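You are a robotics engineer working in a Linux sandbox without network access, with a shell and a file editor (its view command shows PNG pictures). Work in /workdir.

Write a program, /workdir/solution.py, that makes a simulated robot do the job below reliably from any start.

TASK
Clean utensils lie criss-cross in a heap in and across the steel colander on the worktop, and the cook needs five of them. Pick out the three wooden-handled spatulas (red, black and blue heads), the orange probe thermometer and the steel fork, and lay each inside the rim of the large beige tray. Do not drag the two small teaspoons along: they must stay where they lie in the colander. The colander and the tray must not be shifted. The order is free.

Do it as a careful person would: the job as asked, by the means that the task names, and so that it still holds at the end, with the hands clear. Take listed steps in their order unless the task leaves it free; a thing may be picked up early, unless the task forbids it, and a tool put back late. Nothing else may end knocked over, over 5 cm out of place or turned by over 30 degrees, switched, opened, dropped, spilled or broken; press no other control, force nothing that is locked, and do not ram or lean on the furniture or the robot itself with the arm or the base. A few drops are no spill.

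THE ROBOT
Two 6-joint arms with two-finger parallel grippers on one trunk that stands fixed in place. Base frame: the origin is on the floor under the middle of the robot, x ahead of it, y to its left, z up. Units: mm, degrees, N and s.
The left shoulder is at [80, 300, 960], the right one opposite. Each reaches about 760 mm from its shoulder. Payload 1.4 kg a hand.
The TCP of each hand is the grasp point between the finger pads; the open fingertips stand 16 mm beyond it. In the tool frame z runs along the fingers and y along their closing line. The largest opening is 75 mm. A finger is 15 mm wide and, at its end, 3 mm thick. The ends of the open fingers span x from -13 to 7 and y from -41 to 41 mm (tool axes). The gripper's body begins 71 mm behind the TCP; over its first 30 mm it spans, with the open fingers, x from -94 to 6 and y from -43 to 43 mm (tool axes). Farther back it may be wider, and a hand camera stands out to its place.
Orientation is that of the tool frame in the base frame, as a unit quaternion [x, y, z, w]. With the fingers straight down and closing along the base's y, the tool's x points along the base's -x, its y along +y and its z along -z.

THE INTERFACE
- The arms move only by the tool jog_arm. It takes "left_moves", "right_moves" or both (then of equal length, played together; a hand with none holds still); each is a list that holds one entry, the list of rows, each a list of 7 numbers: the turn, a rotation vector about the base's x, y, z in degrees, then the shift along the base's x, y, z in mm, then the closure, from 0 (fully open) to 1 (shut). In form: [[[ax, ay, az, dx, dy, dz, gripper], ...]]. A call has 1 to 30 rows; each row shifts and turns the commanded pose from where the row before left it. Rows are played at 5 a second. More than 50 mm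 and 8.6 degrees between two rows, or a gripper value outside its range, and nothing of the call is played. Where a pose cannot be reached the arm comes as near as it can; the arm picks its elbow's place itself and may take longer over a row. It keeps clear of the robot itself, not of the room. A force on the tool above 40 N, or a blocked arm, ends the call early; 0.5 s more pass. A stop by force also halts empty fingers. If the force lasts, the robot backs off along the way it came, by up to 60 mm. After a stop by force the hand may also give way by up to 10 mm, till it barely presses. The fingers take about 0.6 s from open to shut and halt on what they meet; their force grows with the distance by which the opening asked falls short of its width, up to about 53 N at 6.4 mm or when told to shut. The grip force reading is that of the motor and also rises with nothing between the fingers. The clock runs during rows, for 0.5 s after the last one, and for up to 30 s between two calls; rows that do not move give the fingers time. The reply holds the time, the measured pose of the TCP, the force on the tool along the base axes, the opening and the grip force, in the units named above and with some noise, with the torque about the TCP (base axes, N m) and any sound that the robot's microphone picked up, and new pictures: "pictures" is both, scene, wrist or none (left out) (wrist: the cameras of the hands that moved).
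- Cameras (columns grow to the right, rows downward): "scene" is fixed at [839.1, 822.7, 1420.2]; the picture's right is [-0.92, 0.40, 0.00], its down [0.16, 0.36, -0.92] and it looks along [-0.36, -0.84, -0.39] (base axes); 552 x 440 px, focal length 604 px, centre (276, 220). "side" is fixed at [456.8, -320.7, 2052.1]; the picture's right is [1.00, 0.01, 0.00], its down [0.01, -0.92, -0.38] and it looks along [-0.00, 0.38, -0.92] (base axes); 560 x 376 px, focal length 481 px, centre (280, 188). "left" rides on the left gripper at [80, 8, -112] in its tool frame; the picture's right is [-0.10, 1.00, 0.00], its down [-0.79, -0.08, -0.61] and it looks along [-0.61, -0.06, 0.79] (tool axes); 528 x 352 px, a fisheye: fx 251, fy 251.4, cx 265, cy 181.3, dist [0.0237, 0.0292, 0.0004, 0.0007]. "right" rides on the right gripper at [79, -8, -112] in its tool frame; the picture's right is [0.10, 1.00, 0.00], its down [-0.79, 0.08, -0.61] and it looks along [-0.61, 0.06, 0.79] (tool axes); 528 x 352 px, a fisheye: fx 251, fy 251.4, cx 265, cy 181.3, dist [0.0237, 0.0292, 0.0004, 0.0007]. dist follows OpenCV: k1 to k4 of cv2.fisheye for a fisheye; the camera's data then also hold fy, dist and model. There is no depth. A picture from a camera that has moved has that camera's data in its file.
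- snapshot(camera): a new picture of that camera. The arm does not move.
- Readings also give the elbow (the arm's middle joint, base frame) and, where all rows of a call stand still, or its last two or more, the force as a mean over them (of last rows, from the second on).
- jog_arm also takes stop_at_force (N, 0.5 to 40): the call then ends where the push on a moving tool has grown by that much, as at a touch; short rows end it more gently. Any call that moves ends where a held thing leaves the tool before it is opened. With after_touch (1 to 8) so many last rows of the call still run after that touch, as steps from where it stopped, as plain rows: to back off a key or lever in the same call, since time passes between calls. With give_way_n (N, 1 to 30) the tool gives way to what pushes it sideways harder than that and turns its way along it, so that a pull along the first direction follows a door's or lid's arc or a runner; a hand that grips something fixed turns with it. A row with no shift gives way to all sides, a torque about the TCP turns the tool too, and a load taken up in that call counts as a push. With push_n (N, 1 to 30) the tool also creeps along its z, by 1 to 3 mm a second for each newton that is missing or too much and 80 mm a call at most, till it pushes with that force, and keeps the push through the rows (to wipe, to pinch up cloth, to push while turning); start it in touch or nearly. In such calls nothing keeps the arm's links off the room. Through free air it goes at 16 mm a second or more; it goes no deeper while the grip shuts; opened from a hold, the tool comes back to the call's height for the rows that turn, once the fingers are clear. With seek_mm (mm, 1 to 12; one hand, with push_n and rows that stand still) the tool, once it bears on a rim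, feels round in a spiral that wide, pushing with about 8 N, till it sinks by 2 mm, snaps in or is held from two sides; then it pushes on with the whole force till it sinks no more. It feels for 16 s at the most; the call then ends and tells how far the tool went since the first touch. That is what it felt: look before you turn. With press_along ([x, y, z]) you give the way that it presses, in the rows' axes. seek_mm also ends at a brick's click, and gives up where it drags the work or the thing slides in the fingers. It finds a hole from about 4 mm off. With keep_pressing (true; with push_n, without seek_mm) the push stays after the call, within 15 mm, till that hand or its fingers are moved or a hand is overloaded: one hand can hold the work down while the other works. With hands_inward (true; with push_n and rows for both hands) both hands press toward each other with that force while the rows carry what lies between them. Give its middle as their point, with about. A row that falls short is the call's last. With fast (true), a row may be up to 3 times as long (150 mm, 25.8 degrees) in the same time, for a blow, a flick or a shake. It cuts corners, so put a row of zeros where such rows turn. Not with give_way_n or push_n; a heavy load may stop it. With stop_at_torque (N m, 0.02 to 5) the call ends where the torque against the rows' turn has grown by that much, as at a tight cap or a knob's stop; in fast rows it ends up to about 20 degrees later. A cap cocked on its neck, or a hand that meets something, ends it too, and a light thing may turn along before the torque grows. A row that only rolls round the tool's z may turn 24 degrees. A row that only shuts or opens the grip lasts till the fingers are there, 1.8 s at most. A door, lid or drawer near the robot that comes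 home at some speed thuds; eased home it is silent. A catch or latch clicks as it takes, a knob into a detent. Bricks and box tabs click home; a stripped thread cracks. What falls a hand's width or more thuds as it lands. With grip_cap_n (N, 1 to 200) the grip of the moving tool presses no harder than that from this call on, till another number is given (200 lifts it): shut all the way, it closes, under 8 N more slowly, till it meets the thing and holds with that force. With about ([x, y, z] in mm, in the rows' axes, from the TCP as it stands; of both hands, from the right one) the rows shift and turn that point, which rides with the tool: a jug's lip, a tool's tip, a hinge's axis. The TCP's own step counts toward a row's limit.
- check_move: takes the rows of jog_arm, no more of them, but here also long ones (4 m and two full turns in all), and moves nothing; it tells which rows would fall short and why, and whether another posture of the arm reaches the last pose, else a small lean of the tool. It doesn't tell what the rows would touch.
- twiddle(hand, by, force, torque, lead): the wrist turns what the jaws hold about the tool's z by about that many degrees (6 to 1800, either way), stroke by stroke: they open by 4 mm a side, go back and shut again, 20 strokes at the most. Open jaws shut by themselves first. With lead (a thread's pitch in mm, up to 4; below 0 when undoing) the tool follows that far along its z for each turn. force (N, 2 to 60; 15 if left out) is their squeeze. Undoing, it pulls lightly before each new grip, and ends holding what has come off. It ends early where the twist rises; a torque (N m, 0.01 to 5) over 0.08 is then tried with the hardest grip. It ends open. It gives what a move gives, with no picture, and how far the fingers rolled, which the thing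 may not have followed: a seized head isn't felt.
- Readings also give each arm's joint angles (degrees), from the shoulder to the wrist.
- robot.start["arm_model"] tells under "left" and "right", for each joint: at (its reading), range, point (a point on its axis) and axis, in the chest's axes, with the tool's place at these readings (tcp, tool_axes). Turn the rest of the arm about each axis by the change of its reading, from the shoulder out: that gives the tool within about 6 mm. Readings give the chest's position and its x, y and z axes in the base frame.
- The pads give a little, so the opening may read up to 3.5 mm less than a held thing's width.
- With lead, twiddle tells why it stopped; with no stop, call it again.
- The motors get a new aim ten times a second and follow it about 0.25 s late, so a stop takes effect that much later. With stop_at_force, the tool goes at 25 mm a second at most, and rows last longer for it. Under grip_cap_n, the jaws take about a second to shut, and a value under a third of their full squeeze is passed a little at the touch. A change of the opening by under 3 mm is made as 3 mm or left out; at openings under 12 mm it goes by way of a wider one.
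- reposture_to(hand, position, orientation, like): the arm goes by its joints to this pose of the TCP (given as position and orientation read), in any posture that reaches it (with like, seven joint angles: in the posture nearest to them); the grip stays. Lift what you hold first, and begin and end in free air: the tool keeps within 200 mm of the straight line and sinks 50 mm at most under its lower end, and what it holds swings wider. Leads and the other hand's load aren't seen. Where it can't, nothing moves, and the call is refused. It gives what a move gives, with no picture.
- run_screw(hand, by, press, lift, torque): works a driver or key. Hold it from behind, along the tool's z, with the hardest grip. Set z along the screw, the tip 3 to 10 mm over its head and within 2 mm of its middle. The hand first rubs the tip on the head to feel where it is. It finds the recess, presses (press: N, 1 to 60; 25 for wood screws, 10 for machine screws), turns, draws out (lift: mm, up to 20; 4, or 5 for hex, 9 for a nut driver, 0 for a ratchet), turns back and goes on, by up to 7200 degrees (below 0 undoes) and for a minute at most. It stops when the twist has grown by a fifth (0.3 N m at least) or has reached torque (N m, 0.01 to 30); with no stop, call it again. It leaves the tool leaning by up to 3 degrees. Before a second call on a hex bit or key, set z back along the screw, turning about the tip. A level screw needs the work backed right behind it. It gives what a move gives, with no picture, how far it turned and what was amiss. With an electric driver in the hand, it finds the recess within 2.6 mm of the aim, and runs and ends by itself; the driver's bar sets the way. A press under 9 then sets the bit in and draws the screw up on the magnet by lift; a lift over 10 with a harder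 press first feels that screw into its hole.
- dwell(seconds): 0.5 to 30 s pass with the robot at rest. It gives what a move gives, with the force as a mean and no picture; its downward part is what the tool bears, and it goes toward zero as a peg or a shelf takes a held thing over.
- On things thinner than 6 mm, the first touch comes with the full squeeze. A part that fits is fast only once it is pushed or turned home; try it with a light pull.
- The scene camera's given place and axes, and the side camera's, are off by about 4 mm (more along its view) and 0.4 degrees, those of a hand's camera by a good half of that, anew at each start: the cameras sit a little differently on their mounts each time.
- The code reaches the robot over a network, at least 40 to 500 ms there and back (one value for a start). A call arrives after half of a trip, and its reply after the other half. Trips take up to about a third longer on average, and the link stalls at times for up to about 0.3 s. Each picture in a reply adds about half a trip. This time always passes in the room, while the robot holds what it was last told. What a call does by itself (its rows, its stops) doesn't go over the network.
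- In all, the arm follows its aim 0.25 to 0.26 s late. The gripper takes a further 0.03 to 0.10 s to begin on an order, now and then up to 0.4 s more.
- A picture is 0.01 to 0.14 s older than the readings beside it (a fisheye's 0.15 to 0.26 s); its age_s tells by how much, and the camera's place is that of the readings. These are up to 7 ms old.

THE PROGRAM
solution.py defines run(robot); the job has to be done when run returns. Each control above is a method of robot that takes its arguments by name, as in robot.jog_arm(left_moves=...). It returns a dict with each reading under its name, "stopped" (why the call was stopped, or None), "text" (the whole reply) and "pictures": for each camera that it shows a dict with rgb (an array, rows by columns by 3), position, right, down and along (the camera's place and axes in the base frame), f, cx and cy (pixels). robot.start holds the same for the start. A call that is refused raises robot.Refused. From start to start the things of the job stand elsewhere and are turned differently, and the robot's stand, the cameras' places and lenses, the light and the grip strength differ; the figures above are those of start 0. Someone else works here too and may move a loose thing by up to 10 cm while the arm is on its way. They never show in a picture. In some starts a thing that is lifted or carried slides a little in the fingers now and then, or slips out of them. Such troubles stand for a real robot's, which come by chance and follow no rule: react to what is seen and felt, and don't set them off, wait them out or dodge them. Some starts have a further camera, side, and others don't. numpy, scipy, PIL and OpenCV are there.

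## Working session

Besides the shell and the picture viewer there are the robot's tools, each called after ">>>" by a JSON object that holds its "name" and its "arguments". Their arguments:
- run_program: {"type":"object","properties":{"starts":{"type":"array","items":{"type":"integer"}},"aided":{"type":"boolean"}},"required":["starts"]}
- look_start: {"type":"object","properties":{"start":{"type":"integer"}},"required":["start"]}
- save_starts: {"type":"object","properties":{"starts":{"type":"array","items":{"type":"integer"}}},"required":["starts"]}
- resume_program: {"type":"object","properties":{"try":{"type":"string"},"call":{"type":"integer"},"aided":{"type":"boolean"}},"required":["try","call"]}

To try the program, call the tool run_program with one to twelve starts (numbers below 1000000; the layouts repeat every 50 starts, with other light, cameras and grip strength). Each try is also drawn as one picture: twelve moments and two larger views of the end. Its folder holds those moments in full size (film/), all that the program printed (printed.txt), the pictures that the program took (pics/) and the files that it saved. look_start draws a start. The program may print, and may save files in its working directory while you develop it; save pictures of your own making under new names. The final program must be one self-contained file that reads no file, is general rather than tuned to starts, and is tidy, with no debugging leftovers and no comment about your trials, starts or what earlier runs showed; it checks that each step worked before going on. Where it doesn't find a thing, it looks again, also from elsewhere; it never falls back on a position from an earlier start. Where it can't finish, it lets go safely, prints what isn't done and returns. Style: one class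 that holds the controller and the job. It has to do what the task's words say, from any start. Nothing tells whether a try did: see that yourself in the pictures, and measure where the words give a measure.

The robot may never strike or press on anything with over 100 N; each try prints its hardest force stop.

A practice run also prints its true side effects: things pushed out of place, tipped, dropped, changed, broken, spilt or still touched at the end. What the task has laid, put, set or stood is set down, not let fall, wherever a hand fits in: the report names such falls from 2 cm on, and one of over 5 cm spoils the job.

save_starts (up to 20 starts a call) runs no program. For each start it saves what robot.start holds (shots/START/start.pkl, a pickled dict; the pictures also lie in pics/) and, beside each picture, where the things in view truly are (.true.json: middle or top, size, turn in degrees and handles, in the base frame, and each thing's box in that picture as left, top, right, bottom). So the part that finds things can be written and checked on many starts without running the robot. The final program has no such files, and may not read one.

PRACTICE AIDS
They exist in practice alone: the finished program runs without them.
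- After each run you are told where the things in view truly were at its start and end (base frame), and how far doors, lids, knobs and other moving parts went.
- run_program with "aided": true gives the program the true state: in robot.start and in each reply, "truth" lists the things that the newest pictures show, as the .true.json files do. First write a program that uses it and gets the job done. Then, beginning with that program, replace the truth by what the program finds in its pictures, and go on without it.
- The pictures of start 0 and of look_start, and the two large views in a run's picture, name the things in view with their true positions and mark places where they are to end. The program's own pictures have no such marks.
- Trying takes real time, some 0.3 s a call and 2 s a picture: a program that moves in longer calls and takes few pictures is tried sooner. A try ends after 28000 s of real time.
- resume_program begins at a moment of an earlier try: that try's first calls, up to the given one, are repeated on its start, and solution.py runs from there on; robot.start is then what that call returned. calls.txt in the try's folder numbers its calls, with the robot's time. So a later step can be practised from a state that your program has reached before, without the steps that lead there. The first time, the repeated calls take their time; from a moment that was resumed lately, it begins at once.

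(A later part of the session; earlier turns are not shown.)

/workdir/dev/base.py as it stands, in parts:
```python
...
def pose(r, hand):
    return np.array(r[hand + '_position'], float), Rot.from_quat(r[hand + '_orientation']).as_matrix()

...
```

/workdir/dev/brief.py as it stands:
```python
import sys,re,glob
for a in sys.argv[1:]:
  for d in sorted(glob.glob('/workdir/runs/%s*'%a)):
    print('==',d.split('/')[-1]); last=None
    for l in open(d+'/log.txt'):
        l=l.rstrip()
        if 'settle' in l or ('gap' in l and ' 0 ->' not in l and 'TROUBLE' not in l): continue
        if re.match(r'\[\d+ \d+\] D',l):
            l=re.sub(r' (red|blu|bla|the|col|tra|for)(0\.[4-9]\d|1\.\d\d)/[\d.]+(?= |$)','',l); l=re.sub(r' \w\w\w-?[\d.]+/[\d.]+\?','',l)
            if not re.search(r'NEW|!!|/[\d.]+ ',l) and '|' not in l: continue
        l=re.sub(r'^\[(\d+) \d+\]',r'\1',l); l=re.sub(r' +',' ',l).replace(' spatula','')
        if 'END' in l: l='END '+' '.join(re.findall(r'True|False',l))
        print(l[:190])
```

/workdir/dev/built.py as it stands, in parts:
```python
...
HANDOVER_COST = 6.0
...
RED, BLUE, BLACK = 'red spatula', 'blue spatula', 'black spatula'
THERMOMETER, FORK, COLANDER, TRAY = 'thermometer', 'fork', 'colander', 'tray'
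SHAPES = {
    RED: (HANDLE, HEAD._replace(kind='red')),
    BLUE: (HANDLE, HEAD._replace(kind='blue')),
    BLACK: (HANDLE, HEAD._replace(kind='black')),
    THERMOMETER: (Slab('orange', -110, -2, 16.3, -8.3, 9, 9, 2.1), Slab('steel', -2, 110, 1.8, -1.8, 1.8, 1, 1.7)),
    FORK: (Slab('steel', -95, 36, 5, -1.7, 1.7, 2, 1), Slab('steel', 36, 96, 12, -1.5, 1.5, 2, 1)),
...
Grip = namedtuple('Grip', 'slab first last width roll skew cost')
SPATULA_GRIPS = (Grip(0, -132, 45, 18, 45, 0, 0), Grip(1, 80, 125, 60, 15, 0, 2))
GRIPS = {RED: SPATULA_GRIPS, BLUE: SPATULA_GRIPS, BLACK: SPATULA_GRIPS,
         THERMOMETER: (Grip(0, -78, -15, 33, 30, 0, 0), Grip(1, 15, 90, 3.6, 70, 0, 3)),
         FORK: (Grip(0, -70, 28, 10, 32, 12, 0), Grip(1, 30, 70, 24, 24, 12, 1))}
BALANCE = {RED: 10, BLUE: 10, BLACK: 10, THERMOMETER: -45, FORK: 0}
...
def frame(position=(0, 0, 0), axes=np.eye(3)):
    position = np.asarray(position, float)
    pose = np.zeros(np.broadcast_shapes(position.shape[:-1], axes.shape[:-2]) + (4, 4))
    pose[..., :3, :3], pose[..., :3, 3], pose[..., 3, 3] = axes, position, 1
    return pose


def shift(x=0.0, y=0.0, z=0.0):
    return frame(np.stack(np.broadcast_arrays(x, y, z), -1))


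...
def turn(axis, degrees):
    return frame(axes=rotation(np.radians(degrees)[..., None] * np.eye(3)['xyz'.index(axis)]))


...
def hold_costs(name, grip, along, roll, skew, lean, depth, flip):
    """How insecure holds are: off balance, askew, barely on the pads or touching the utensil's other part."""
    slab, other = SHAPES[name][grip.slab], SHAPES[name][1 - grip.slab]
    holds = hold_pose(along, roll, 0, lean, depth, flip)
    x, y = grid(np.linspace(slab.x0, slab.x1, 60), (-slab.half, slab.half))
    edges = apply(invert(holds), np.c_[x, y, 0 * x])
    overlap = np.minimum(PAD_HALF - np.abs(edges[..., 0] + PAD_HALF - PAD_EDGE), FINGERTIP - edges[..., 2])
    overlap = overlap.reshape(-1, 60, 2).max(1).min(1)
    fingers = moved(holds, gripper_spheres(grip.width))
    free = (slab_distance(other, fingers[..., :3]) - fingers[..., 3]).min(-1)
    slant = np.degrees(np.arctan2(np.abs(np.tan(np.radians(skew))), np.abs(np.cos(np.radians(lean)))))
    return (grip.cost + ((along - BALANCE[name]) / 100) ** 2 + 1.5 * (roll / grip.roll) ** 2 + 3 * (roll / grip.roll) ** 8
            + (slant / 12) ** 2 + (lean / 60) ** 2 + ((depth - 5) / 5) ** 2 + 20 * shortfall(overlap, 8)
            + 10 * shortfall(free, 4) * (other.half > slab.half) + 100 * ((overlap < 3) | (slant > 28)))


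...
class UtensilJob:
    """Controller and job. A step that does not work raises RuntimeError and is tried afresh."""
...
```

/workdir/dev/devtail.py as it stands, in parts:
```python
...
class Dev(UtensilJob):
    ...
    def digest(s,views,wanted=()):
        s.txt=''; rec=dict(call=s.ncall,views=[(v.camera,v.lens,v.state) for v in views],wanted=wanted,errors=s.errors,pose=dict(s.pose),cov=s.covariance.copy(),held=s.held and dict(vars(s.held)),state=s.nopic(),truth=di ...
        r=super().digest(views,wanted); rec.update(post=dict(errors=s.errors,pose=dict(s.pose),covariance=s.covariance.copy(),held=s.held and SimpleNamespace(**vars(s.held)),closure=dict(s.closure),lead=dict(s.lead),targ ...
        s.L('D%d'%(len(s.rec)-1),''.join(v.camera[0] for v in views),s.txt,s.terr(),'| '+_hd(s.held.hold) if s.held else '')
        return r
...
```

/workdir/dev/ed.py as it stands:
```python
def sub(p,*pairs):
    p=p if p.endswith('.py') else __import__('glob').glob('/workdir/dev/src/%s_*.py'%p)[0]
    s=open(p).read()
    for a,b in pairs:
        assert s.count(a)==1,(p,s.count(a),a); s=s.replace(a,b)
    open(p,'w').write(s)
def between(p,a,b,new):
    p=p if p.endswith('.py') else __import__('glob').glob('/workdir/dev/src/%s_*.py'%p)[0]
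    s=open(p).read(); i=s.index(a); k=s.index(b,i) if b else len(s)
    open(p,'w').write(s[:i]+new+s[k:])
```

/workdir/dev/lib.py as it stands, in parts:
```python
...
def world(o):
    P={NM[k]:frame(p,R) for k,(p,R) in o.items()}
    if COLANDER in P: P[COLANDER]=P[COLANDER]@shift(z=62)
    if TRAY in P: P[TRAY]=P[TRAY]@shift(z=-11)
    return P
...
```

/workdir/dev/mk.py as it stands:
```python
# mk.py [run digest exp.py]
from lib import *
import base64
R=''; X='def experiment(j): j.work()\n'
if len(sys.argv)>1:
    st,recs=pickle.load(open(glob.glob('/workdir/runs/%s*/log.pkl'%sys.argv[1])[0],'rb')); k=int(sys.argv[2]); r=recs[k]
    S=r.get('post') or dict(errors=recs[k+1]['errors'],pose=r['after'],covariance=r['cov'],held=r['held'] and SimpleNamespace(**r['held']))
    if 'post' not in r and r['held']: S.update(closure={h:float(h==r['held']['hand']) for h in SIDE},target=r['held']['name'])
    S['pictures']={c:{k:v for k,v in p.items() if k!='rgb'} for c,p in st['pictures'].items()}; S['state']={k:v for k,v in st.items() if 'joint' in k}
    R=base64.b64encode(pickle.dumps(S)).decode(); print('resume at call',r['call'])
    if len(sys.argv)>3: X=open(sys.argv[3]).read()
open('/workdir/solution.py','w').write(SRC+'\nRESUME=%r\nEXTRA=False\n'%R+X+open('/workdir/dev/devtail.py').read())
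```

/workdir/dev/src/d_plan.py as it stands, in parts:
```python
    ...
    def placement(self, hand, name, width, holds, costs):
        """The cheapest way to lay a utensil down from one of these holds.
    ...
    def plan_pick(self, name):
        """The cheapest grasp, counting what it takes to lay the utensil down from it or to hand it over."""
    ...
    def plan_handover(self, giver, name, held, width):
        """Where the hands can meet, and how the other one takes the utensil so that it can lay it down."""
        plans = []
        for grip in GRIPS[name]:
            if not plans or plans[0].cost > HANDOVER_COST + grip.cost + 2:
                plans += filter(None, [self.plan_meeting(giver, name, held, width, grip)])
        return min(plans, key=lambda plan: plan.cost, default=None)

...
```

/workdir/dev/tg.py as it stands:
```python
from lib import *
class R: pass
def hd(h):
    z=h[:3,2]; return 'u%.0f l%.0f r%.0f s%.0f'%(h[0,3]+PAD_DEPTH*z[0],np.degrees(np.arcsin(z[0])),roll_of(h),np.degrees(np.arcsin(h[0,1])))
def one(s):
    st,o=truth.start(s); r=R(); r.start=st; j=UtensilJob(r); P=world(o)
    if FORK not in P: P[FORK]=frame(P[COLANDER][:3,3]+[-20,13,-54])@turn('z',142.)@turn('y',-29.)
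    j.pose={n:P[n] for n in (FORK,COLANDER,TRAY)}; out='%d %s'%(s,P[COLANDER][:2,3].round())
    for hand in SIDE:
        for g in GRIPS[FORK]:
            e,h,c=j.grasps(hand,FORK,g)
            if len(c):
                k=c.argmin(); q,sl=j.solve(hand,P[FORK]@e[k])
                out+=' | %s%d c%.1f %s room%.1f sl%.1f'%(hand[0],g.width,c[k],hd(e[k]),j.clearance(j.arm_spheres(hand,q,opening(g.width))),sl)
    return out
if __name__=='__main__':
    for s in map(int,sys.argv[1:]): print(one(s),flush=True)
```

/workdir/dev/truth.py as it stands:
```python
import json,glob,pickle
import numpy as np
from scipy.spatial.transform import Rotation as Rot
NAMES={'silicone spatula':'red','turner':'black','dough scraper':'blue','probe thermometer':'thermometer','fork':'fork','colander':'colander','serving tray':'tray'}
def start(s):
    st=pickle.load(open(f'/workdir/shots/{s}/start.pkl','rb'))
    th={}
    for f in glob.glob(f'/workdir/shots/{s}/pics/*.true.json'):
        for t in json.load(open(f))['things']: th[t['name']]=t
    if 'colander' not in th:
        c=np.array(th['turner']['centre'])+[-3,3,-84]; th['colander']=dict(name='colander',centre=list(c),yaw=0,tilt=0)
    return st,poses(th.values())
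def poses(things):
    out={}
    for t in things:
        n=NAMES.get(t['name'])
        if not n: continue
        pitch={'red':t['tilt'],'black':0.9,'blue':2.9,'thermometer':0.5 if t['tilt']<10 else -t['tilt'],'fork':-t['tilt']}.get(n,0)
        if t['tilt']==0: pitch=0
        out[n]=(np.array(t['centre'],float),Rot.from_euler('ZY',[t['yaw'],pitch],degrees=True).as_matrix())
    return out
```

```bash
cd /workdir/dev; cat > tplan.py <<'E'
from lib import *
from tg import hd,R
for s in map(int,sys.argv[1:]):
    st,o=truth.start(s); r=R(); r.start=st; j=UtensilJob(r); P=world(o); t=time.time(); out=[]
    if FORK not in P: P[FORK]=frame(P[COLANDER][:3,3]+[-20,13,-54])@turn('z',142.)@turn('y',-29.)
    if TRAY not in P or THERMOMETER not in P: print(s,'no truth'); continue
    j.pose={n:P[n] for n in P if n!=FORK}
    for n in (RED,BLACK,BLUE,THERMOMETER,FORK):
        j.pose[n]=P[n]; p=j.plan_pick(n)
        if not p: out.append(n[:3]+' NONE'); j.pose.pop(n); continue
        txt='%s %s%d c%.0f %s'%(n[:3],p.hand[0],p.width,p.dbg,hd(p.entry)); bad=p.dbg>7
        for k in range(3):
            d=j.placement(p.hand,n,p.width,p.hold[None],np.zeros(1))
            if d and d.cost<HANDOVER_COST+3: break
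            h=j.plan_handover(p.hand,n,p.hold,p.width)
            if not h or d and h.cost>d.cost: break
            p=h; txt+=' => %s c%.0f %s'%(p.hand[0],p.cost,hd(p.hold)); bad|=p.cost>14
        if not d: out.append(txt+' NOPLACE'); j.pose.pop(n); continue
        txt+=' lay c%.0f piv%d b%d r%d f%.0f'%(d.cost,d.pivot,*d.dbg[:3])
        out.append(txt if bad or d.cost>9 else n[:3]+'>'*k+'^'*(abs(d.pivot)>16)+'h'*(p.width in(60,3.6)))
        j.pose[n]=d.slot@shift(z=-SHAPES[n][0].z0)
    print(s,' | '.join(out),'%.0fs'%(time.time()-t),flush=True)
E
(OMP_NUM_THREADS=1 python tplan.py $(seq 0 24) > /tmp/p1.txt 2>&1 &) ; OMP_NUM_THREADS=1 timeout 560 python tplan.py $(seq 25 49) > /tmp/p2.txt 2>&1; sleep 10; cat /tmp/p1.txt /tmp/p2.txt
```

```text
Traceback (most recent call last):
  File "/workdir/dev/tplan.py", line 20, in <module>
    out.append(txt if bad or d.cost>9 else n[:3]+'>'*k+'^'*(abs(d.pivot)>16)+'h'*(p.width in(60,3.6)))
                                                       ~~~^^~~~~~~~~~~~~~~~~
TypeError: can't multiply sequence by non-int of type 'numpy.bool'
Traceback (most recent call last):
  File "/workdir/dev/tplan.py", line 20, in <module>
    out.append(txt if bad or d.cost>9 else n[:3]+'>'*k+'^'*(abs(d.pivot)>16)+'h'*(p.width in(60,3.6)))
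                                                       ~~~^^~~~~~~~~~~~~~~~~
TypeError: can't multiply sequence by non-int of type 'numpy.bool'
```

```bash
cd /workdir/dev; sed -i "s/'^'\*(abs(d.pivot)>16)/'^'*int(abs(d.pivot)>16)/" tplan.py
(OMP_NUM_THREADS=1 python tplan.py $(seq 0 24) > /tmp/p1.txt 2>&1 &) ; OMP_NUM_THREADS=1 timeout 560 python tplan.py $(seq 25 49) > /tmp/p2.txt 2>&1; sleep 10; cat /tmp/p1.txt /tmp/p2.txt
```

```text
0 red | blah | blu> | the | for^ 13s
1 red^ | blah | blu^ | the | for 16s
2 red | blah | blu | the | for 25s
3 red^ | blah | blu^ | the | for 21s
4 red^ | blah | blu^ | the | for> 20s
5 red | blah | blu^ | the | for 18s
6 red | bla | blu^ | the | for 12s
7 red^ | bla | blu^ | the | for 15s
8 red^ | bla> | blu^ | the | for> 26s
9 red | blah | blu^ | the | for 17s
10 red^ | blah | blu> | the | for 15s
11 red> | blah | blu> | the^ | for^ 24s
12 red^ | blah | blu | the | for 25s
13 red^ | blah | blu^ | the | for 19s
14 red^ | bla> | blu^ | the | for> 25s
15 red^ | bla> | blu^ | the | for> 24s
16 red^ | blah | blu^ | the | for> 22s
17 red^ | blah | blu^ | the | for 17s
18 red^ | blah | blu^ | the | for 16s
19 red^ | bla | blu r18 c3 u-74 l3 r-36 s-0 lay c12 piv-48 b-7 r28 f12 | the | for r10 c7 u11 l-48 r-28 s9 lay c4 piv8 b0 r27 f13 21s
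20 red^ | bla> | blu^ | the | for> 25s
21 red^ | bla> | blu | the | for> 26s
22 red | bla | blu | the | for 21s
23 red | bla | blu | the | for 18s
24 red^ | bla> | blu^ | the | for> 30s
25 red^ | bla> | blu^ | the | for> 27s
26 red^ | blah | blu^ | the | for 15s
27 red^ | bla> | blu^ | the | for> 25s
28 red^ | blah | blu^ | the^ | for> 18s
29 red^ | blah | blu^ | the | for> 19s
30 red | blah | blu> | the | for 14s
31 red^ | blah | blu | the | for 21s
32 red^ | blah | blu> | the | for> 18s
33 red^ | bla> | blu^ | the | for> 27s
34 red^ | blah | blu^ | the | for 18s
35 red^ | bla> | blu^ | the | for> 31s
36 red> | blah | blu NONE | the^ | for l24 c9 u39 l-75 r1 s4 => r c5 u-20 l30 r0 s0 lay c0 piv0 b0 r0 f12 14s
37 red^ | blah | blu^ | the | for 15s
38 red^ | blah | blu | the | for 29s
39 red^ | blah | blu^ | the^ | for> 16s
40 red | bla> | blu | theh | for> 27s
41 red^ | blah | blu | the | for 23s
42 red^ | blah | blu^ | the | for> 19s
43 red^ | bla> | blu^ | the | for> 30s
44 red^ | blah | blu^ | the | for> 22s
45 red | bla | blu | the | for 16s
46 red^ | blah | blu> | the^ | for> 21s
47 red | bla> | blu | theh | for> 29s
48 red^ | bla | blu | the | for 19s
49 red^ | bla | blu | the | for 19s
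```

```bash
cd /workdir/dev; python - <<'E'
from ed import *
sub('a',("Grip(0, -132, 45, 18, 45, 0, 0), Grip(1, 80, 125, 60, 15, 0, 2)","Grip(0, -132, 45, 18, 54, 0, 0), Grip(1, 80, 125, 60, 18, 0, 2)"),
("Grip(0, -78, -15, 33, 30, 0, 0), Grip(1, 15, 90, 3.6, 70, 0, 3)","Grip(0, -78, -15, 33, 36, 0, 0), Grip(1, 15, 90, 3.6, 80, 0, 3)"),
("Grip(0, -70, 28, 10, 32, 12, 0)","Grip(0, -70, 28, 10, 37, 12, 0)"),
("1.5 * (roll / grip.roll) ** 2 + 3 * (roll / grip.roll) ** 8","2 * (roll / grip.roll) ** 2 + 14 * (roll / grip.roll) ** 8"))
E
python tplan.py 36 19 11; python mk.py
```

```text
36 red> | blah | blu l18 c8 u40 l-4 r-48 s-0 => r c8 u-109 l40 r0 s0 lay c2 piv0 b0 r0 f8 | the^ | for l24 c10 u41 l-74 r1 s5 lay c8 piv32 b14 r13 f15 20s
19 red | bla | blu r18 c2 u-68 l9 r-36 s-0 lay c13 piv-48 b-7 r28 f12 | the | for r10 c8 u11 l-47 r-28 s9 lay c4 piv8 b-7 r20 f13 23s
11 red> | blah | blu> | the^ | for^ 30s
```

>>> {"name": "run_program", "arguments": {"starts": [69,86,54,90,61,64], "aided": true}}

```text
start 69: the program crashed; ended at 504 s after 326 calls; force stops 0; side effects: fork was dropped, not set down; fork was let fall 7 cm into its place; picture: runs/012_start69/film.png
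truly, at the start (base frame, mm): silicone spatula middle [643.0, -140.0, 1085.0], turned 40.0 degrees; serving tray middle [455.0, -488.0, 924.0], turned 0.0 degrees; turner middle [648.0, -143.0, 1072.0], turned 130.0 degrees; dough scraper middle [644.0, -145.0, 1063.0], turned 80.0 degrees; probe thermometer middle [647.0, -139.0, 1048.0], turned 40.0 degrees; fork middle [625.0, -127.0, 996.0], turned 142.0 degrees; dishwasher power button middle [332.0, -666.0, 771.0], slid to -0.0 (shut 0.0, open 2.0); dishwasher program dial middle [323.0, -725.0, 777.0], turned to 0.0 degrees (shut 0.0, open 240.0); washing machine soap drawer middle [472.0, 30.0, 770.0], slid to 0.0 (shut 0.0, open 200.0); thermometer button middle [575.0, -199.0, 1059.0], slid to -0.0 (shut 0.0, open 4.0); washing machine program dial middle [381.0, -148.0, 776.0], turned to -0.0 degrees (shut 0.0, open 315.0)
truly, at the end (base frame, mm): silicone spatula middle [458.0, -569.0, 919.0], turned 0.0 degrees; serving tray middle [457.0, -493.0, 924.0], turned 0.0 degrees; turner middle [457.0, -408.0, 919.0], turned -179.0 degrees; dough scraper middle [457.0, -489.0, 937.0], turned 175.0 degrees; probe thermometer middle [485.0, -526.0, 923.0], turned 0.0 degrees; fork middle [476.0, -440.0, 919.0], turned 179.0 degrees; thermometer button middle [391.0, -526.0, 935.0], slid to -0.0 (shut 0.0, open 4.0)
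truly, parts that move: dishwasher power button slides from 0 (shut) to 2 (open) mm: -0 at the start, -0 to -0 on the way, -0 at the end; dishwasher program dial turns from 0 (shut) to 240 (open) degrees: 0 at the start, 0 to 0 on the way, 0 at the end; washing machine soap drawer slides from 0 (shut) to 200 (open) mm: 0 at the start, 0 to 0 on the way, 0 at the end; thermometer button slides from 0 (shut) to 4 (open) mm: -0 at the start, -0 to -0 on the way, -0 at the end; washing machine program dial turns from 0 (shut) to 315 (open) degrees: -0 at the start, -0 to -0 on the way, -0 at the end; kitchen spray trigger turns from 0 (shut) to 22 (open) degrees: -0 at the start, -0 to -0 on the way, -0 at the end
Setback: the right arm was stopped: stopped in row 17 (right hand): the held thing left the tool; the commanded pose is now the measured one
Setback: the right arm was stopped: stopped in row 3 (right hand): the held thing left the tool; the commanded pose is now the measured one
Setback: row 1 steps farther than a row can; nothing moved
All five utensils lie on the tray.
Traceback (most recent call last):
  File "solution.py", line 1440, in run
    pickle.dump((robot.start,j.rec),open('log.pkl','wb')); pickle.dump(j.moves,open('moves.pkl','wb'))
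    ~~~~~~~~~~~^^^^^^^^^^^^^^^^^^^^^^^^^^^^^^^^^^^^^^^^^^
_pickle.PicklingError: Can't pickle <class '<run_path>.Slab'>: import of module '<run_path>' failed

start 86: the program crashed; ended at 868 s after 509 calls; force stops 0; side effects: fork was dropped, not set down; fork was let fall 13 cm into its place; picture: runs/012_start86/film.png
truly, at the start (base frame, mm): silicone spatula middle [689.0, 209.0, 1085.0], turned 40.0 degrees; serving tray middle [505.0, -138.0, 924.0], turned 0.0 degrees; turner middle [694.0, 207.0, 1072.0], turned 130.0 degrees; dough scraper middle [690.0, 205.0, 1063.0], turned 80.0 degrees; probe thermometer middle [693.0, 211.0, 1048.0], turned 40.0 degrees; fork middle [671.0, 223.0, 996.0], turned 142.0 degrees; dishwasher program dial middle [373.0, -375.0, 777.0], turned to 0.0 degrees (shut 0.0, open 240.0); dishwasher power button middle [382.0, -316.0, 771.0], slid to -0.0 (shut 0.0, open 2.0); washing machine program dial middle [431.0, 202.0, 776.0], turned to -0.0 degrees (shut 0.0, open 315.0); washing machine soap drawer middle [522.0, 380.0, 770.0], slid to 0.0 (shut 0.0, open 200.0); washing machine power button middle [439.0, 49.0, 760.0], slid to -0.0 (shut 0.0, open 2.0); dishwasher start button middle [382.0, -654.0, 771.0], slid to -0.0 (shut 0.0, open 2.0); washing machine start button middle [439.0, -56.0, 760.0], slid to -0.0 (shut 0.0, open 2.0); coffee capsule middle [674.0, -354.0, 929.0], turned 0.0 degrees; coffee capsule middle [674.0, -400.0, 929.0], turned 0.0 degrees; coffee capsule middle [674.0, -446.0, 929.0], turned 0.0 degrees
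truly, at the end (base frame, mm): silicone spatula middle [506.0, -219.0, 919.0], turned 0.0 degrees; serving tray middle [507.0, -140.0, 924.0], turned 0.0 degrees; turner middle [506.0, -61.0, 919.0], turned 180.0 degrees; dough scraper middle [506.0, -139.0, 919.0], turned 1.0 degrees; probe thermometer middle [475.0, -188.0, 923.0], turned -2.0 degrees; fork middle [514.0, -89.0, 920.0], turned 0.0 degrees; thermometer button middle [381.0, -185.0, 935.0], slid to -0.0 (shut 0.0, open 4.0)
truly, parts that move: dishwasher program dial turns from 0 (shut) to 240 (open) degrees: 0 at the start, 0 to 0 on the way, 0 at the end; dishwasher power button slides from 0 (shut) to 2 (open) mm: -0 at the start, -0 to -0 on the way, -0 at the end; washing machine program dial turns from 0 (shut) to 315 (open) degrees: -0 at the start, -0 to -0 on the way, -0 at the end; washing machine soap drawer slides from 0 (shut) to 200 (open) mm: 0 at the start, 0 to 0 on the way, 0 at the end; washing machine power button slides from 0 (shut) to 2 (open) mm: -0 at the start, -0 to -0 on the way, -0 at the end; dishwasher start button slides from 0 (shut) to 2 (open) mm: -0 at the start, -0 to -0 on the way, -0 at the end; washing machine start button slides from 0 (shut) to 2 (open) mm: -0 at the start, -0 to -0 on the way, -0 at the end; thermometer button slides from 0 (shut) to 4 (open) mm: -0 at the start, -0 to -0 on the way, -0 at the end
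Setback: the fingers did not get to the red spatula
Setback: the fingers did not get to the blue spatula
Setback: no clear way for the right arm
Setback: no clear way for the left arm
All five utensils lie on the tray.
Traceback (most recent call last):
  File "solution.py", line 1440, in run
    pickle.dump((robot.start,j.rec),open('log.pkl','wb')); pickle.dump(j.moves,open('moves.pkl','wb'))
    ~~~~~~~~~~~^^^^^^^^^^^^^^^^^^^^^^^^^^^^^^^^^^^^^^^^^^
_pickle.PicklingError: Can't pickle <class '<run_path>.Slab'>: import of module '<run_path>' failed

start 54: the program crashed; ended at 554 s after 377 calls; force stops 0; side effects: none; picture: runs/012_start54/film.png
truly, at the start (base frame, mm): silicone spatula middle [656.0, 109.0, 1085.0], turned 40.0 degrees; serving tray middle [505.0, -238.0, 924.0], turned 0.0 degrees; turner middle [661.0, 107.0, 1072.0], turned 130.0 degrees; dough scraper middle [657.0, 105.0, 1063.0], turned 80.0 degrees; probe thermometer middle [660.0, 111.0, 1048.0], turned 40.0 degrees; fork middle [638.0, 123.0, 996.0], turned 142.0 degrees; dishwasher program dial middle [373.0, -475.0, 777.0], turned to 0.0 degrees (shut 0.0, open 240.0); dishwasher power button middle [382.0, -416.0, 771.0], slid to -0.0 (shut 0.0, open 2.0); washing machine soap drawer middle [522.0, 280.0, 770.0], slid to 0.0 (shut 0.0, open 200.0); washing machine program dial middle [431.0, 102.0, 776.0], turned to -0.0 degrees (shut 0.0, open 315.0); thermometer button middle [588.0, 51.0, 1059.0], slid to -0.0 (shut 0.0, open 4.0); colander middle [658.0, 110.0, 988.0], turned 0.0 degrees; teaspoon middle [660.0, 111.0, 953.0], turned 20.0 degrees; dishwasher start button middle [382.0, -754.0, 771.0], slid to -0.0 (shut 0.0, open 2.0); granite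 board middle [698.0, 178.0, 918.0], turned 0.0 degrees
truly, at the end (base frame, mm): silicone spatula middle [507.0, -317.0, 919.0], turned 0.0 degrees; serving tray middle [507.0, -236.0, 924.0], turned 0.0 degrees; turner middle [508.0, -161.0, 919.0], turned 179.0 degrees; dough scraper middle [509.0, -238.0, 919.0], turned -1.0 degrees; probe thermometer middle [481.0, -276.0, 923.0], turned -1.0 degrees; fork middle [466.0, -208.0, 916.0], turned -1.0 degrees; thermometer button middle [387.0, -275.0, 935.0], slid to -0.0 (shut 0.0, open 4.0)
truly, parts that move: dishwasher program dial turns from 0 (shut) to 240 (open) degrees: 0 at the start, 0 to 0 on the way, 0 at the end; dishwasher power button slides from 0 (shut) to 2 (open) mm: -0 at the start, -0 to -0 on the way, -0 at the end; washing machine soap drawer slides from 0 (shut) to 200 (open) mm: 0 at the start, 0 to 0 on the way, 0 at the end; washing machine program dial turns from 0 (shut) to 315 (open) degrees: -0 at the start, -0 to -0 on the way, -0 at the end; thermometer button slides from 0 (shut) to 4 (open) mm: -0 at the start, -0 to -0 on the way, -0 at the end; dishwasher start button slides from 0 (shut) to 2 (open) mm: -0 at the start, -0 to -0 on the way, -0 at the end; kitchen spray trigger turns from 0 (shut) to 22 (open) degrees: -0 at the start, -0 to -0 on the way, -0 at the end; washing machine start button slides from 0 (shut) to 2 (open) mm: -0 at the start, -0 to -0 on the way, -0 at the end
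Setback: the fingers did not get to the fork
All five utensils lie on the tray.
Traceback (most recent call last):
  File "solution.py", line 1440, in run
    pickle.dump((robot.start,j.rec),open('log.pkl','wb')); pickle.dump(j.moves,open('moves.pkl','wb'))
    ~~~~~~~~~~~^^^^^^^^^^^^^^^^^^^^^^^^^^^^^^^^^^^^^^^^^^
_pickle.PicklingError: Can't pickle <class '<run_path>.Slab'>: import of module '<run_path>' failed

start 90: the program crashed; ended at 556 s after 370 calls; force stops 0; side effects: none; picture: runs/012_start90/film.png
truly, at the start (base frame, mm): silicone spatula middle [526.0, 112.0, 1075.0], turned 39.0 degrees; serving tray middle [605.0, -238.0, 924.0], turned 0.0 degrees; turner middle [532.0, 106.0, 1065.0], turned 130.0 degrees; dough scraper middle [528.0, 105.0, 1054.0], turned 80.0 degrees; probe thermometer middle [559.0, 125.0, 1010.0], turned 36.0 degrees; fork middle [513.0, 129.0, 995.0], turned 143.0 degrees; dishwasher power button middle [482.0, -416.0, 771.0], slid to -0.0 (shut 0.0, open 2.0); dishwasher program dial middle [473.0, -475.0, 777.0], turned to 0.0 degrees (shut 0.0, open 240.0); granite board middle [569.0, 178.0, 916.0], turned 0.0 degrees; washing machine start button middle [539.0, -156.0, 760.0], slid to -0.0 (shut 0.0, open 2.0); colander middle [528.0, 110.0, 986.0], turned 0.0 degrees; teaspoon middle [531.0, 111.0, 951.0], turned 20.0 degrees; washing machine program dial middle [531.0, 102.0, 776.0], turned to -0.0 degrees (shut 0.0, open 315.0); washing machine soap drawer middle [622.0, 280.0, 770.0], slid to 0.0 (shut 0.0, open 200.0); teaspoon middle [619.0, 110.0, 929.0], turned 110.0 degrees; washing machine power button middle [539.0, -51.0, 760.0], slid to -0.0 (shut 0.0, open 2.0)
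truly, at the end (base frame, mm): silicone spatula middle [606.0, -318.0, 919.0], turned 0.0 degrees; serving tray middle [605.0, -238.0, 924.0], turned 0.0 degrees; turner middle [605.0, -238.0, 919.0], turned 0.0 degrees; dough scraper middle [605.0, -161.0, 919.0], turned 0.0 degrees; probe thermometer middle [579.0, -276.0, 923.0], turned 0.0 degrees; fork middle [564.0, -198.0, 924.0], turned 180.0 degrees; thermometer button middle [485.0, -276.0, 935.0], slid to -0.0 (shut 0.0, open 4.0)
truly, parts that move: dishwasher power button slides from 0 (shut) to 2 (open) mm: -0 at the start, -0 to -0 on the way, -0 at the end; dishwasher program dial turns from 0 (shut) to 240 (open) degrees: 0 at the start, 0 to 0 on the way, 0 at the end; washing machine start button slides from 0 (shut) to 2 (open) mm: -0 at the start, -0 to -0 on the way, -0 at the end; washing machine program dial turns from 0 (shut) to 315 (open) degrees: -0 at the start, -0 to -0 on the way, -0 at the end; washing machine soap drawer slides from 0 (shut) to 200 (open) mm: 0 at the start, 0 to 0 on the way, 0 at the end; washing machine power button slides from 0 (shut) to 2 (open) mm: -0 at the start, -0 to -0 on the way, -0 at the end; thermometer button slides from 0 (shut) to 4 (open) mm: -0 at the start, -0 to -0 on the way, -0 at the end
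Setback: the fingers did not get to the thermometer
All five utensils lie on the tray.
Traceback (most recent call last):
  File "solution.py", line 1440, in run
    pickle.dump((robot.start,j.rec),open('log.pkl','wb')); pickle.dump(j.moves,open('moves.pkl','wb'))
    ~~~~~~~~~~~^^^^^^^^^^^^^^^^^^^^^^^^^^^^^^^^^^^^^^^^^^
_pickle.PicklingError: Can't pickle <class '<run_path>.Slab'>: import of module '<run_path>' failed

start 61: the program crashed; ended at 890 s after 490 calls; force stops 0; side effects: probe was dropped, not set down; probe thermometer was let fall 8 cm into its place; picture: runs/012_start61/film.png
truly, at the start (base frame, mm): silicone spatula middle [667.0, 210.0, 1085.0], turned 40.0 degrees; serving tray middle [505.0, -138.0, 924.0], turned 0.0 degrees; turner middle [671.0, 207.0, 1072.0], turned 130.0 degrees; dough scraper middle [667.0, 205.0, 1063.0], turned 80.0 degrees; probe thermometer middle [670.0, 211.0, 1048.0], turned 40.0 degrees; fork middle [648.0, 223.0, 996.0], turned 142.0 degrees; dishwasher program dial middle [373.0, -375.0, 777.0], turned to 0.0 degrees (shut 0.0, open 240.0); dishwasher power button middle [382.0, -316.0, 771.0], slid to -0.0 (shut 0.0, open 2.0); washing machine program dial middle [431.0, 202.0, 776.0], turned to -0.0 degrees (shut 0.0, open 315.0); washing machine soap drawer middle [522.0, 380.0, 770.0], slid to 0.0 (shut 0.0, open 200.0); washing machine power button middle [439.0, 49.0, 760.0], slid to -0.0 (shut 0.0, open 2.0); dishwasher start button middle [382.0, -654.0, 771.0], slid to -0.0 (shut 0.0, open 2.0); thermometer button middle [598.0, 151.0, 1059.0], slid to -0.0 (shut 0.0, open 4.0); washing machine start button middle [439.0, -56.0, 760.0], slid to -0.0 (shut 0.0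, open 2.0); colander middle [668.0, 210.0, 988.0], turned 0.0 degrees; coffee capsule middle [674.0, -400.0, 929.0], turned 0.0 degrees
truly, at the end (base frame, mm): silicone spatula middle [505.0, -219.0, 919.0], turned -180.0 degrees; serving tray middle [505.0, -138.0, 924.0], turned 0.0 degrees; turner middle [505.0, -63.0, 919.0], turned 180.0 degrees; dough scraper middle [506.0, -140.0, 919.0], turned -1.0 degrees; probe thermometer middle [569.0, -130.0, 930.0], turned -115.0 degrees; fork middle [463.0, -109.0, 916.0], turned 5.0 degrees
truly, parts that move: dishwasher program dial turns from 0 (shut) to 240 (open) degrees: 0 at the start, 0 to 0 on the way, 0 at the end; dishwasher power button slides from 0 (shut) to 2 (open) mm: -0 at the start, -0 to -0 on the way, -0 at the end; washing machine program dial turns from 0 (shut) to 315 (open) degrees: -0 at the start, -0 to -0 on the way, -0 at the end; washing machine soap drawer slides from 0 (shut) to 200 (open) mm: 0 at the start, 0 to 0 on the way, 0 at the end; washing machine power button slides from 0 (shut) to 2 (open) mm: -0 at the start, -0 to -0 on the way, -0 at the end; dishwasher start button slides from 0 (shut) to 2 (open) mm: -0 at the start, -0 to -0 on the way, -0 at the end; thermometer button slides from 0 (shut) to 4 (open) mm: -0 at the start, -0 to -0 on the way, 0 at the end; washing machine start button slides from 0 (shut) to 2 (open) mm: -0 at the start, -0 to -0 on the way, -0 at the end
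Setback: the thermometer is not where it was
Setback: the fingers missed the thermometer
Setback: the thermometer is not where it was
Setback: the thermometer has slipped out
Setback: the fingers did not get to the fork
All five utensils lie on the tray.
Traceback (most recent call last):
  File "solution.py", line 1440, in run
    pickle.dump((robot.start,j.rec),open('log.pkl','wb')); pickle.dump(j.moves,open('moves.pkl','wb'))
    ~~~~~~~~~~~^^^^^^^^^^^^^^^^^^^^^^^^^^^^^^^^^^^^^^^^^^
_pickle.PicklingError: Can't pickle <class '<run_path>.Slab'>: import of module '<run_path>' failed

start 64: the program crashed; ended at 853 s after 541 calls; force stops 0; side effects: none; picture: runs/012_start64/film.png
truly, at the start (base frame, mm): silicone spatula middle [615.0, 159.0, 1085.0], turned 40.0 degrees; serving tray middle [655.0, -188.0, 924.0], turned 0.0 degrees; turner middle [620.0, 157.0, 1072.0], turned 130.0 degrees; dough scraper middle [616.0, 155.0, 1063.0], turned 80.0 degrees; probe thermometer middle [619.0, 161.0, 1048.0], turned 40.0 degrees; fork middle [597.0, 173.0, 996.0], turned 142.0 degrees; dishwasher power button middle [532.0, -366.0, 771.0], slid to -0.0 (shut 0.0, open 2.0); dishwasher program dial middle [523.0, -425.0, 777.0], turned to 0.0 degrees (shut 0.0, open 240.0); washing machine program dial middle [581.0, 152.0, 776.0], turned to -0.0 degrees (shut 0.0, open 315.0); colander middle [617.0, 160.0, 988.0], turned 0.0 degrees; thermometer button middle [547.0, 101.0, 1059.0], slid to -0.0 (shut 0.0, open 4.0); teaspoon middle [619.0, 161.0, 953.0], turned 20.0 degrees; granite board middle [657.0, 228.0, 918.0], turned 0.0 degrees; washing machine start button middle [589.0, -106.0, 760.0], slid to -0.0 (shut 0.0, open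 2.0); washing machine soap drawer middle [672.0, 330.0, 770.0], slid to 0.0 (shut 0.0, open 200.0); teaspoon middle [707.0, 160.0, 930.0], turned 110.0 degrees
truly, at the end (base frame, mm): silicone spatula middle [655.0, -269.0, 919.0], turned 1.0 degrees; serving tray middle [656.0, -188.0, 924.0], turned 0.0 degrees; turner middle [656.0, -187.0, 919.0], turned 0.0 degrees; dough scraper middle [654.0, -105.0, 919.0], turned -2.0 degrees; probe thermometer middle [612.0, -139.0, 923.0], turned -3.0 degrees; fork middle [614.0, -230.0, 916.0], turned 0.0 degrees
truly, parts that move: dishwasher power button slides from 0 (shut) to 2 (open) mm: -0 at the start, -0 to -0 on the way, -0 at the end; dishwasher program dial turns from 0 (shut) to 240 (open) degrees: 0 at the start, 0 to 0 on the way, 0 at the end; washing machine program dial turns from 0 (shut) to 315 (open) degrees: -0 at the start, -0 to -0 on the way, -0 at the end; thermometer button slides from 0 (shut) to 4 (open) mm: -0 at the start, -0 to -0 on the way, -0 at the end; washing machine start button slides from 0 (shut) to 2 (open) mm: -0 at the start, -0 to -0 on the way, -0 at the end; washing machine soap drawer slides from 0 (shut) to 200 (open) mm: 0 at the start, 0 to 0 on the way, 0 at the end; washing machine power button slides from 0 (shut) to 2 (open) mm: -0 at the start, -0 to -0 on the way, -0 at the end
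Setback: the fingers did not get to the blue spatula
Setback: the fingers did not get to the thermometer
Setback: the fingers did not get to the fork
Setback: the right arm was stopped: stopped in row 3 (right hand): the arm was blocked (hand on the other arm); the commanded pose is now the measured one
Setback: the fingers missed the fork
All five utensils lie on the tray.
Traceback (most recent call last):
  File "solution.py", line 1440, in run
    pickle.dump((robot.start,j.rec),open('log.pkl','wb')); pickle.dump(j.moves,open('moves.pkl','wb'))
    ~~~~~~~~~~~^^^^^^^^^^^^^^^^^^^^^^^^^^^^^^^^^^^^^^^^^^
_pickle.PicklingError: Can't pickle <class '<run_path>.Slab'>: import of module '<run_path>' failed
```

```bash
cd /workdir/dev; python - <<'E'
from ed import *
sub('devtail.py',("wanted=wanted,errors","wanted=list(wanted),errors"))
E
cd ../runs; for s in 86 54 90 61 64; do echo == $s; grep -B4 "did not get" 012_start$s/log.txt | grep -E "settle|TROUBLE" | sed -E 's/ +/ /g' | cut -c1-140; done
```

```text
== 86
[88 364] settle 6 [ -8.5 64.9 -71.9] [-3.5 2.8 8.9] F [-3.4, -3.7, -2.1]
[88 364] TROUBLE red spatula the fingers did not get to the red spatula
[207 765] settle 1 [ 1. 0.1 -1.7] [ 0.3 0. -0.3] F [-8.9, 0.2, -2.7]
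[212 775] settle 1 [-0.3 -0.7 -0.3] [-0.1 0.2 0. ] F [-8.5, 1.7, -2.2]
[218 786] settle 6 [-0.5 -0.5 -8.2] [-0. 1. -0.3] F [-6.8, -0.3, -2.5]
[218 786] TROUBLE blue spatula the fingers did not get to the blue spatula
== 54
[272 873] settle 2 [ 1.3 -0.7 -7.8] [-0.1 0.6 0.3] F [0.9, -0.3, 0.1]
[278 882] settle 2 [ 0.6 0.7 -14.2] [ 0.4 1.5 -0.1] F [-4.8, 0.6, -2.4]
[284 892] settle 6 [-1.4 0.1 9.6] [ 0.2 -0.9 -0.5] F [5.2, -1.0, 2.2]
[284 892] TROUBLE fork the fingers did not get to the fork
== 90
[236 797] settle 2 [-0.5 0. -3.2] [-0.4 0.2 0. ] F [-8.6, -7.7, -4.5]
[241 805] settle 1 [ 0.5 -0.9 -1.6] [ 0.1 0.4 -0.2] F [-4.3, -4.1, -1.6]
[247 814] settle 6 [ 0. -0.7 -12. ] [-0.8 1.1 -0.1] F [3.5, 1.7, 2.0]
[247 814] TROUBLE thermometer the fingers did not get to the thermometer
== 61
[378 1489] settle 1 [1.4 0.8 1. ] [ 0.4 -0.1 -0.2] F [0.5, 0.4, 2.4]
[383 1501] settle 1 [-1. 0.4 -0.5] [-0. 0.2 0.2] F [5.4, 0.2, 3.7]
[389 1516] settle 6 [ 0.6 -0.5 -8.9] [-0. 0.8 0.1] F [8.9, -0.4, 2.7]
[389 1516] TROUBLE fork the fingers did not get to the fork
== 64
[182 654] settle 2 [-0.7 0.5 -5.2] [-0.2 0.6 0.3] F [2.4, -0.1, -0.2]
[188 664] settle 2 [-0.4 0.2 -3.6] [-0.3 0.6 -0.1] F [9.4, 2.8, 3.3]
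[194 674] settle 6 [-0.8 -0.9 8.4] [ 0.1 -0.8 0.1] F [-7.5, -3.5, -3.4]
[194 674] TROUBLE blue spatula the fingers did not get to the blue spatula
[273 948] settle 2 [-0.2 -1.2 -0.2] [-0.2 0.4 -0.1] F [2.7, 1.9, 1.2]
[278 956] settle 1 [ 1.1 -0.2 1. ] [ 0. -0.2 0. ] F [-0.7, -0.8, -0.2]
[284 968] settle 6 [ 0.5 -2.2 9.8] [ 0.7 -0.8 -0.3] F [7.5, 6.2, 3.9]
[284 968] TROUBLE thermometer the fingers did not get to the thermometer
[437 1482] settle 2 [-3.8 -2. -2. ] [-2.3 7.4 0.1] F [-7.1, 0.1, -6.7]
[443 1497] settle 6 [ 2.5 -0.7 -2.6] [-1.4 4.8 -0.1] F [6.6, 2.2, 1.8]
[443 1497] TROUBLE fork the fingers did not get to the fork
```

```bash
cd /workdir/dev; python brief.py 012_start69 | uniq | cut -c1-170 | tail -32
```

```text
93 TAKE black right w 18 cost 9.5 u44 lean-19 roll37 skew-0 off[-1.9 -2.5]
116 gap right 0 -> 19.2 49.8
121 D12 rss {1 -0 1 y0 t9/9} | u42 lean-19 roll37 skew-0 off[-1.5 -1. ]
126 D13 rss {1 2 -1 y0 t25/26} | u43 lean-19 roll40 skew-0 off[-1.2 -1.6]
126 LAY cost 6.4 piv 0 [-14. 26. 13.5 3.1 3.3 18.4 8.5] [ 0. 76. 0.] 180
143 TAKE blue right w 18 cost 18.5 u-70 lean7 roll38 skew-0 off[-2.5 -3.2]
162 gap right 0 -> 19.2 50.5
167 D18 rss {1 0 1 y-0 t3/3} | u-70 lean7 roll38 skew0 off[-3.1 -2.8]
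173 D19 rss {0 1 -2 y0 t53/53} | u-68 lean7 roll38 skew0 off[-3.2 -2.3]
174 LAY cost 13.7 piv -48 [-7. 31.2 13.2 7.3 5.6 3.2 8.7] [0. 0. 0.] 180
177 gap right 0 -> 19.6 10.8
178 JOG right stopped in row 17 (right hand): the held thing left the tool; the commanded pose is now the measured one [-0.6 0.5 0.6] ["right joints allow a turn about th
178 TROUBLE blue the right arm was stopped: stopped in row 17 (right hand): the held thing left the tool; the commanded pose is now the measured one
190 D20 rrss blu0.12/3.7>NEW0.44(118)
199 D21 rrss the>NEW0.89() {1 0 -0 y0 t9/1}
199 TAKE thermometer right w 33 cost 0.8 u-57 lean39 roll-4 skew0 off[-0.1 -1.3]
220 gap right 0 -> 34.6 50.1
225 D24 rss {1 1 -0 y0 t9/7} | u-57 lean38 roll-4 skew0 off[ 0.1 -2.7]
230 D25 rss blu0.37/1.7 {1 -3 -0 y-0 t9/8} | u-56 lean38 roll-2 skew0 off[ 0.1 -3.6]
230 LAY cost 0.6 piv 0 [ 7. 8.9 10.7 0.3 0. 38.9 6.9] [ 28. -36. 0.] 0
255 D27 rrrss for>NEW0.75() {-1 -1 1 y1 t31/29}
255 TAKE fork right w 10 cost 34.6 u12 lean-57 roll32 skew10 off[0.8 0.7]
278 gap right 0 -> 11.2 50.2
283 D30 rss {-5 -6 -4 y9 t29/30} | u12 lean-65 roll32 skew-0 off[0.4 0.7]
289 D31 rss for0.20/0.7>NEW0.46(51) {-17 34 -8 y18 t42/43} | u24 lean-63 roll45 skew-10 off[-36.2 5.3]
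294 D32 rss for0.27/1.2>NEW0.57(20) {-33 25 -13 y22 t35/33} | u38 lean-68 roll57 skew-11 off[-27.9 10.3]
295 LAY cost 17.9 piv 32 [-28. 30.6 20.7 17.3 0. 22.7 7.8] [42. 32. 0.] 180
299 JOG right stopped in row 3 (right hand): the held thing left the tool; the commanded pose is now the measured one [-1. 0.3 -0.4] ["right joints allow a turn about the
299 TROUBLE fork the right arm was stopped: stopped in row 3 (right hand): the held thing left the tool; the commanded pose is now the measured one
315 D33 rrrss for0.07/1.1>NEW0.82(117)
324 TROUBLE fork row 1 steps farther than a row can; nothing moved
END True True True True True
```

```bash
cd /workdir/dev; python brief.py 012_start86 | uniq | cut -c1-150 | grep -vE "^[0-9]+ D[0-9]+ [lr]+ss \{" | tail -42; grep -B12 "to the red" ../runs/012_start86/log.txt | cut -c1-200 | grep -v " D[0-9]"
```

```text
286 D32 rss | u-63 lean30 roll-1 skew-0 off[-0.7 -1.1]
286 LAY cost 1.7 piv 0 [ 0. 0.5 9.2 0. 1.6 41.7 8.5] [0. 0. 0.] 0
310 D34 llss the>NEW0.77() {2 1 1 y-1 t3/1}
310 TAKE thermometer left w 33 cost 7.6 u-48 lean72 roll-4 skew0 off[-0.1 -1.2]
331 gap left 0 -> 33.3 56.0
341 LAY cost 5.7 piv 24 [-21. -20.2 13.4 5.3 0. 4.4 8.5] [-28. -40. -0.] -0
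346 gap left 0 -> 33.9 9.1
373 D40 lllss for>NEW0.66() {-1 0 0 y0 t29/29}
373 TAKE fork left w 24 cost 20.0 u40 lean-75 roll-4 skew5 off[0. 0.1]
388 D42 lss for0.37/0.9 {-1 0 1 y-0 t29/29}
396 gap left 0 -> 23.0 56.2
401 D43 lss for0.36/0.9>NEW0.55(25) {13 0 1 y1 t34/29} | u27 lean-81 roll-3 skew1 off[-2.3 -4.4]
406 D44 lss for0.16/0.8>NEW0.51(30) {9 7 -7 y1 t38/21} | u29 lean-72 roll-47 skew1 off[-10.1 7.6]
406 TAKE fork right w 10 cost 8.1 u-33 lean40 roll0 skew0 off[ 0. -0.8]
426 gap right 0 -> 5.8 56.1
433 D47 rss for0.24/0.9>NEW0.67(17) {-3 -0 1 y-0 t129/51} | u-21 lean39 roll90 skew0 off[10. -0.4]
438 TAKE fork left w 10 cost 12.6 u-69 lean40 roll-20 skew0 off[-0.3 -0.7]
458 gap left 0 -> 9.0 55.9
460 TROUBLE fork no clear way for the right arm
462 JOG left None [1.6 8.8 5.7] ['left hand out of reach, approached as far as the arm can: row 17 (row 17: the arm would meet the other arm; short by
464 JOG left None [1.6 5.9 3.7] ['left hand out of reach, approached as far as the arm can: row 1 (row 1: the arm would meet the other arm; short by 2
465 JOG left None [3.2 6.9 7. ] ['left hand out of reach, approached as far as the arm can: row 15 (row 15: the arm would meet the other arm; short by
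469 D51 lss tra0.38/1.8>NEW0.43(4) {-2 -2 1 y1 t27/157} | u-72 lean40 roll-14 skew1 off[1.5 0.1]
470 JOG left None [4.9 3.7 5.4] ['left hand out of reach, approached as far as the arm can: row 21 (row 21: the arm would meet the other arm; short by
471 JOG left None [2.7 9.3 3.4] ['left hand out of reach, approached as far as the arm can: row 22 (row 22: the arm would meet the other arm; short by
471 TROUBLE fork no clear way for the left arm
473 JOG left None [-1. 4.9 4.5] ['left hand out of reach, approached as far as the arm can: row 1 (row 1: the arm would meet the other arm; short by 1
474 JOG left None [-1.8 3.4 4. ] ['left hand out of reach, approached as far as the arm can: row 1 (row 1: the arm would meet the other arm; short by 
475 JOG left None [-1.1 3.5 3.4] ['left hand out of reach, approached as far as the arm can: row 1 (row 1: the arm would meet the other arm; short by 
480 JOG left None [-1.6 4.2 3.1] ['left hand out of reach, approached as far as the arm can: row 1 (row 1: the arm would meet the other arm; short by 
481 JOG left None [-2. 5.6 3. ] ['left hand out of reach, approached as far as the arm can: row 1 (row 1: the arm would meet the other arm; short by 2
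482 JOG left None [-2.3 5.3 2.3] ['left hand out of reach, approached as far as the arm can: row 1 (row 1: the arm would meet the other arm; short by 
482 LAY cost 2.6 piv 0 [-7. 4.9 13.2 0.9 0.9 19.4 8.5] [-42. 28. 0.] -0
483 JOG left None [-1.6 6. 1.5] ['left hand out of reach, approached as far as the arm can: row 1 (row 1: the arm would meet the other arm; short by 7
484 JOG left None [-3.2 4.3 2.3] ['left hand out of reach, approached as far as the arm can: row 1 (row 1: the arm would meet the other arm; short by 
485 JOG left None [-2.3 5.5 3. ] ['left hand out of reach, approached as far as the arm can: row 1 (row 1: the arm would meet the other arm; short by 
486 JOG left None [-1.9 5.8 2.8] ['left hand out of reach, approached as far as the arm can: row 1 (row 1: the arm would meet the other arm; short by 
487 JOG left None [-2.1 5.4 2. ] ['left hand out of reach, approached as far as the arm can: row 1 (row 1: the arm would meet the other arm; short by 
488 JOG left None [-2.1 4.7 3.1] ['left hand out of reach, approached as far as the arm can: row 1 (row 1: the arm would meet the other arm; short by 
499 D53 rss for0.31/1.9>NEW0.65(30)
508 D54 rrss for0.43/2.3>NEW0.65(19)
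END True True True True True
[76 334]   settle 2 [-16.7  66.1 -52.9] [-3.5  2.7  9.1] F [-3.2, -5.0, -2.8]
[81 347]   JOG right None [-3.1 -3.5 -3.3] ['right hand out of reach, approached as far as the arm can: row 1 (row 1: the arm would meet the other arm; short by 7.0 mm and 1.0 degrees)', "right joints
[82 349]   JOG right None [-3.  -3.5 -2.2] ['right hand out of reach, approached as far as the arm can: row 1 (row 1: the arm would meet the other arm; short by 7.0 mm and 1.0 degrees)', "right joints
[82 349]   settle 2 [-14.8  65.6 -55.9] [-3.5  2.8  9. ] F [-3.0, -3.5, -2.2]
[83 352]   JOG right None [-2.  -3.6 -1.3] ['right hand out of reach, approached as far as the arm can: row 1 (row 1: the arm would meet the other arm; short by 6.0 mm and 1.0 degrees)', "right joints
[84 354]   JOG right None [-2.1 -4.4 -2. ] ['right hand out of reach, approached as far as the arm can: row 1 (row 1: the arm would meet the other arm; short by 8.0 mm and 1.0 degrees)', "right joints
[85 356]   JOG right None [-2.6 -3.1 -1. ] ['right hand out of reach, approached as far as the arm can: row 1 (row 1: the arm would meet the other arm; short by 7.0 mm and 1.0 degrees)', "right joints
[86 359]   JOG right None [-2.2 -3.2 -1.4] ['right hand out of reach, approached as far as the arm can: row 1 (row 1: the arm would meet the other arm; short by 8.0 mm and 1.0 degrees)', "right joints
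[87 361]   JOG right None [-2.5 -3.7 -1.8] ['right hand out of reach, approached as far as the arm can: row 1 (row 1: the arm would meet the other arm; short by 7.0 mm and 1.0 degrees)', "right joints
[88 364]   JOG right None [-3.4 -3.7 -2.1] ['right hand out of reach, approached as far as the arm can: row 1 (row 1: the arm would meet the other arm; short by 7.0 mm and 1.0 degrees)', "right joints
[88 364]   settle 6 [ -8.5  64.9 -71.9] [-3.5  2.8  8.9] F [-3.4, -3.7, -2.1]
[88 364] TROUBLE red spatula the fingers did not get to the red spatula
```

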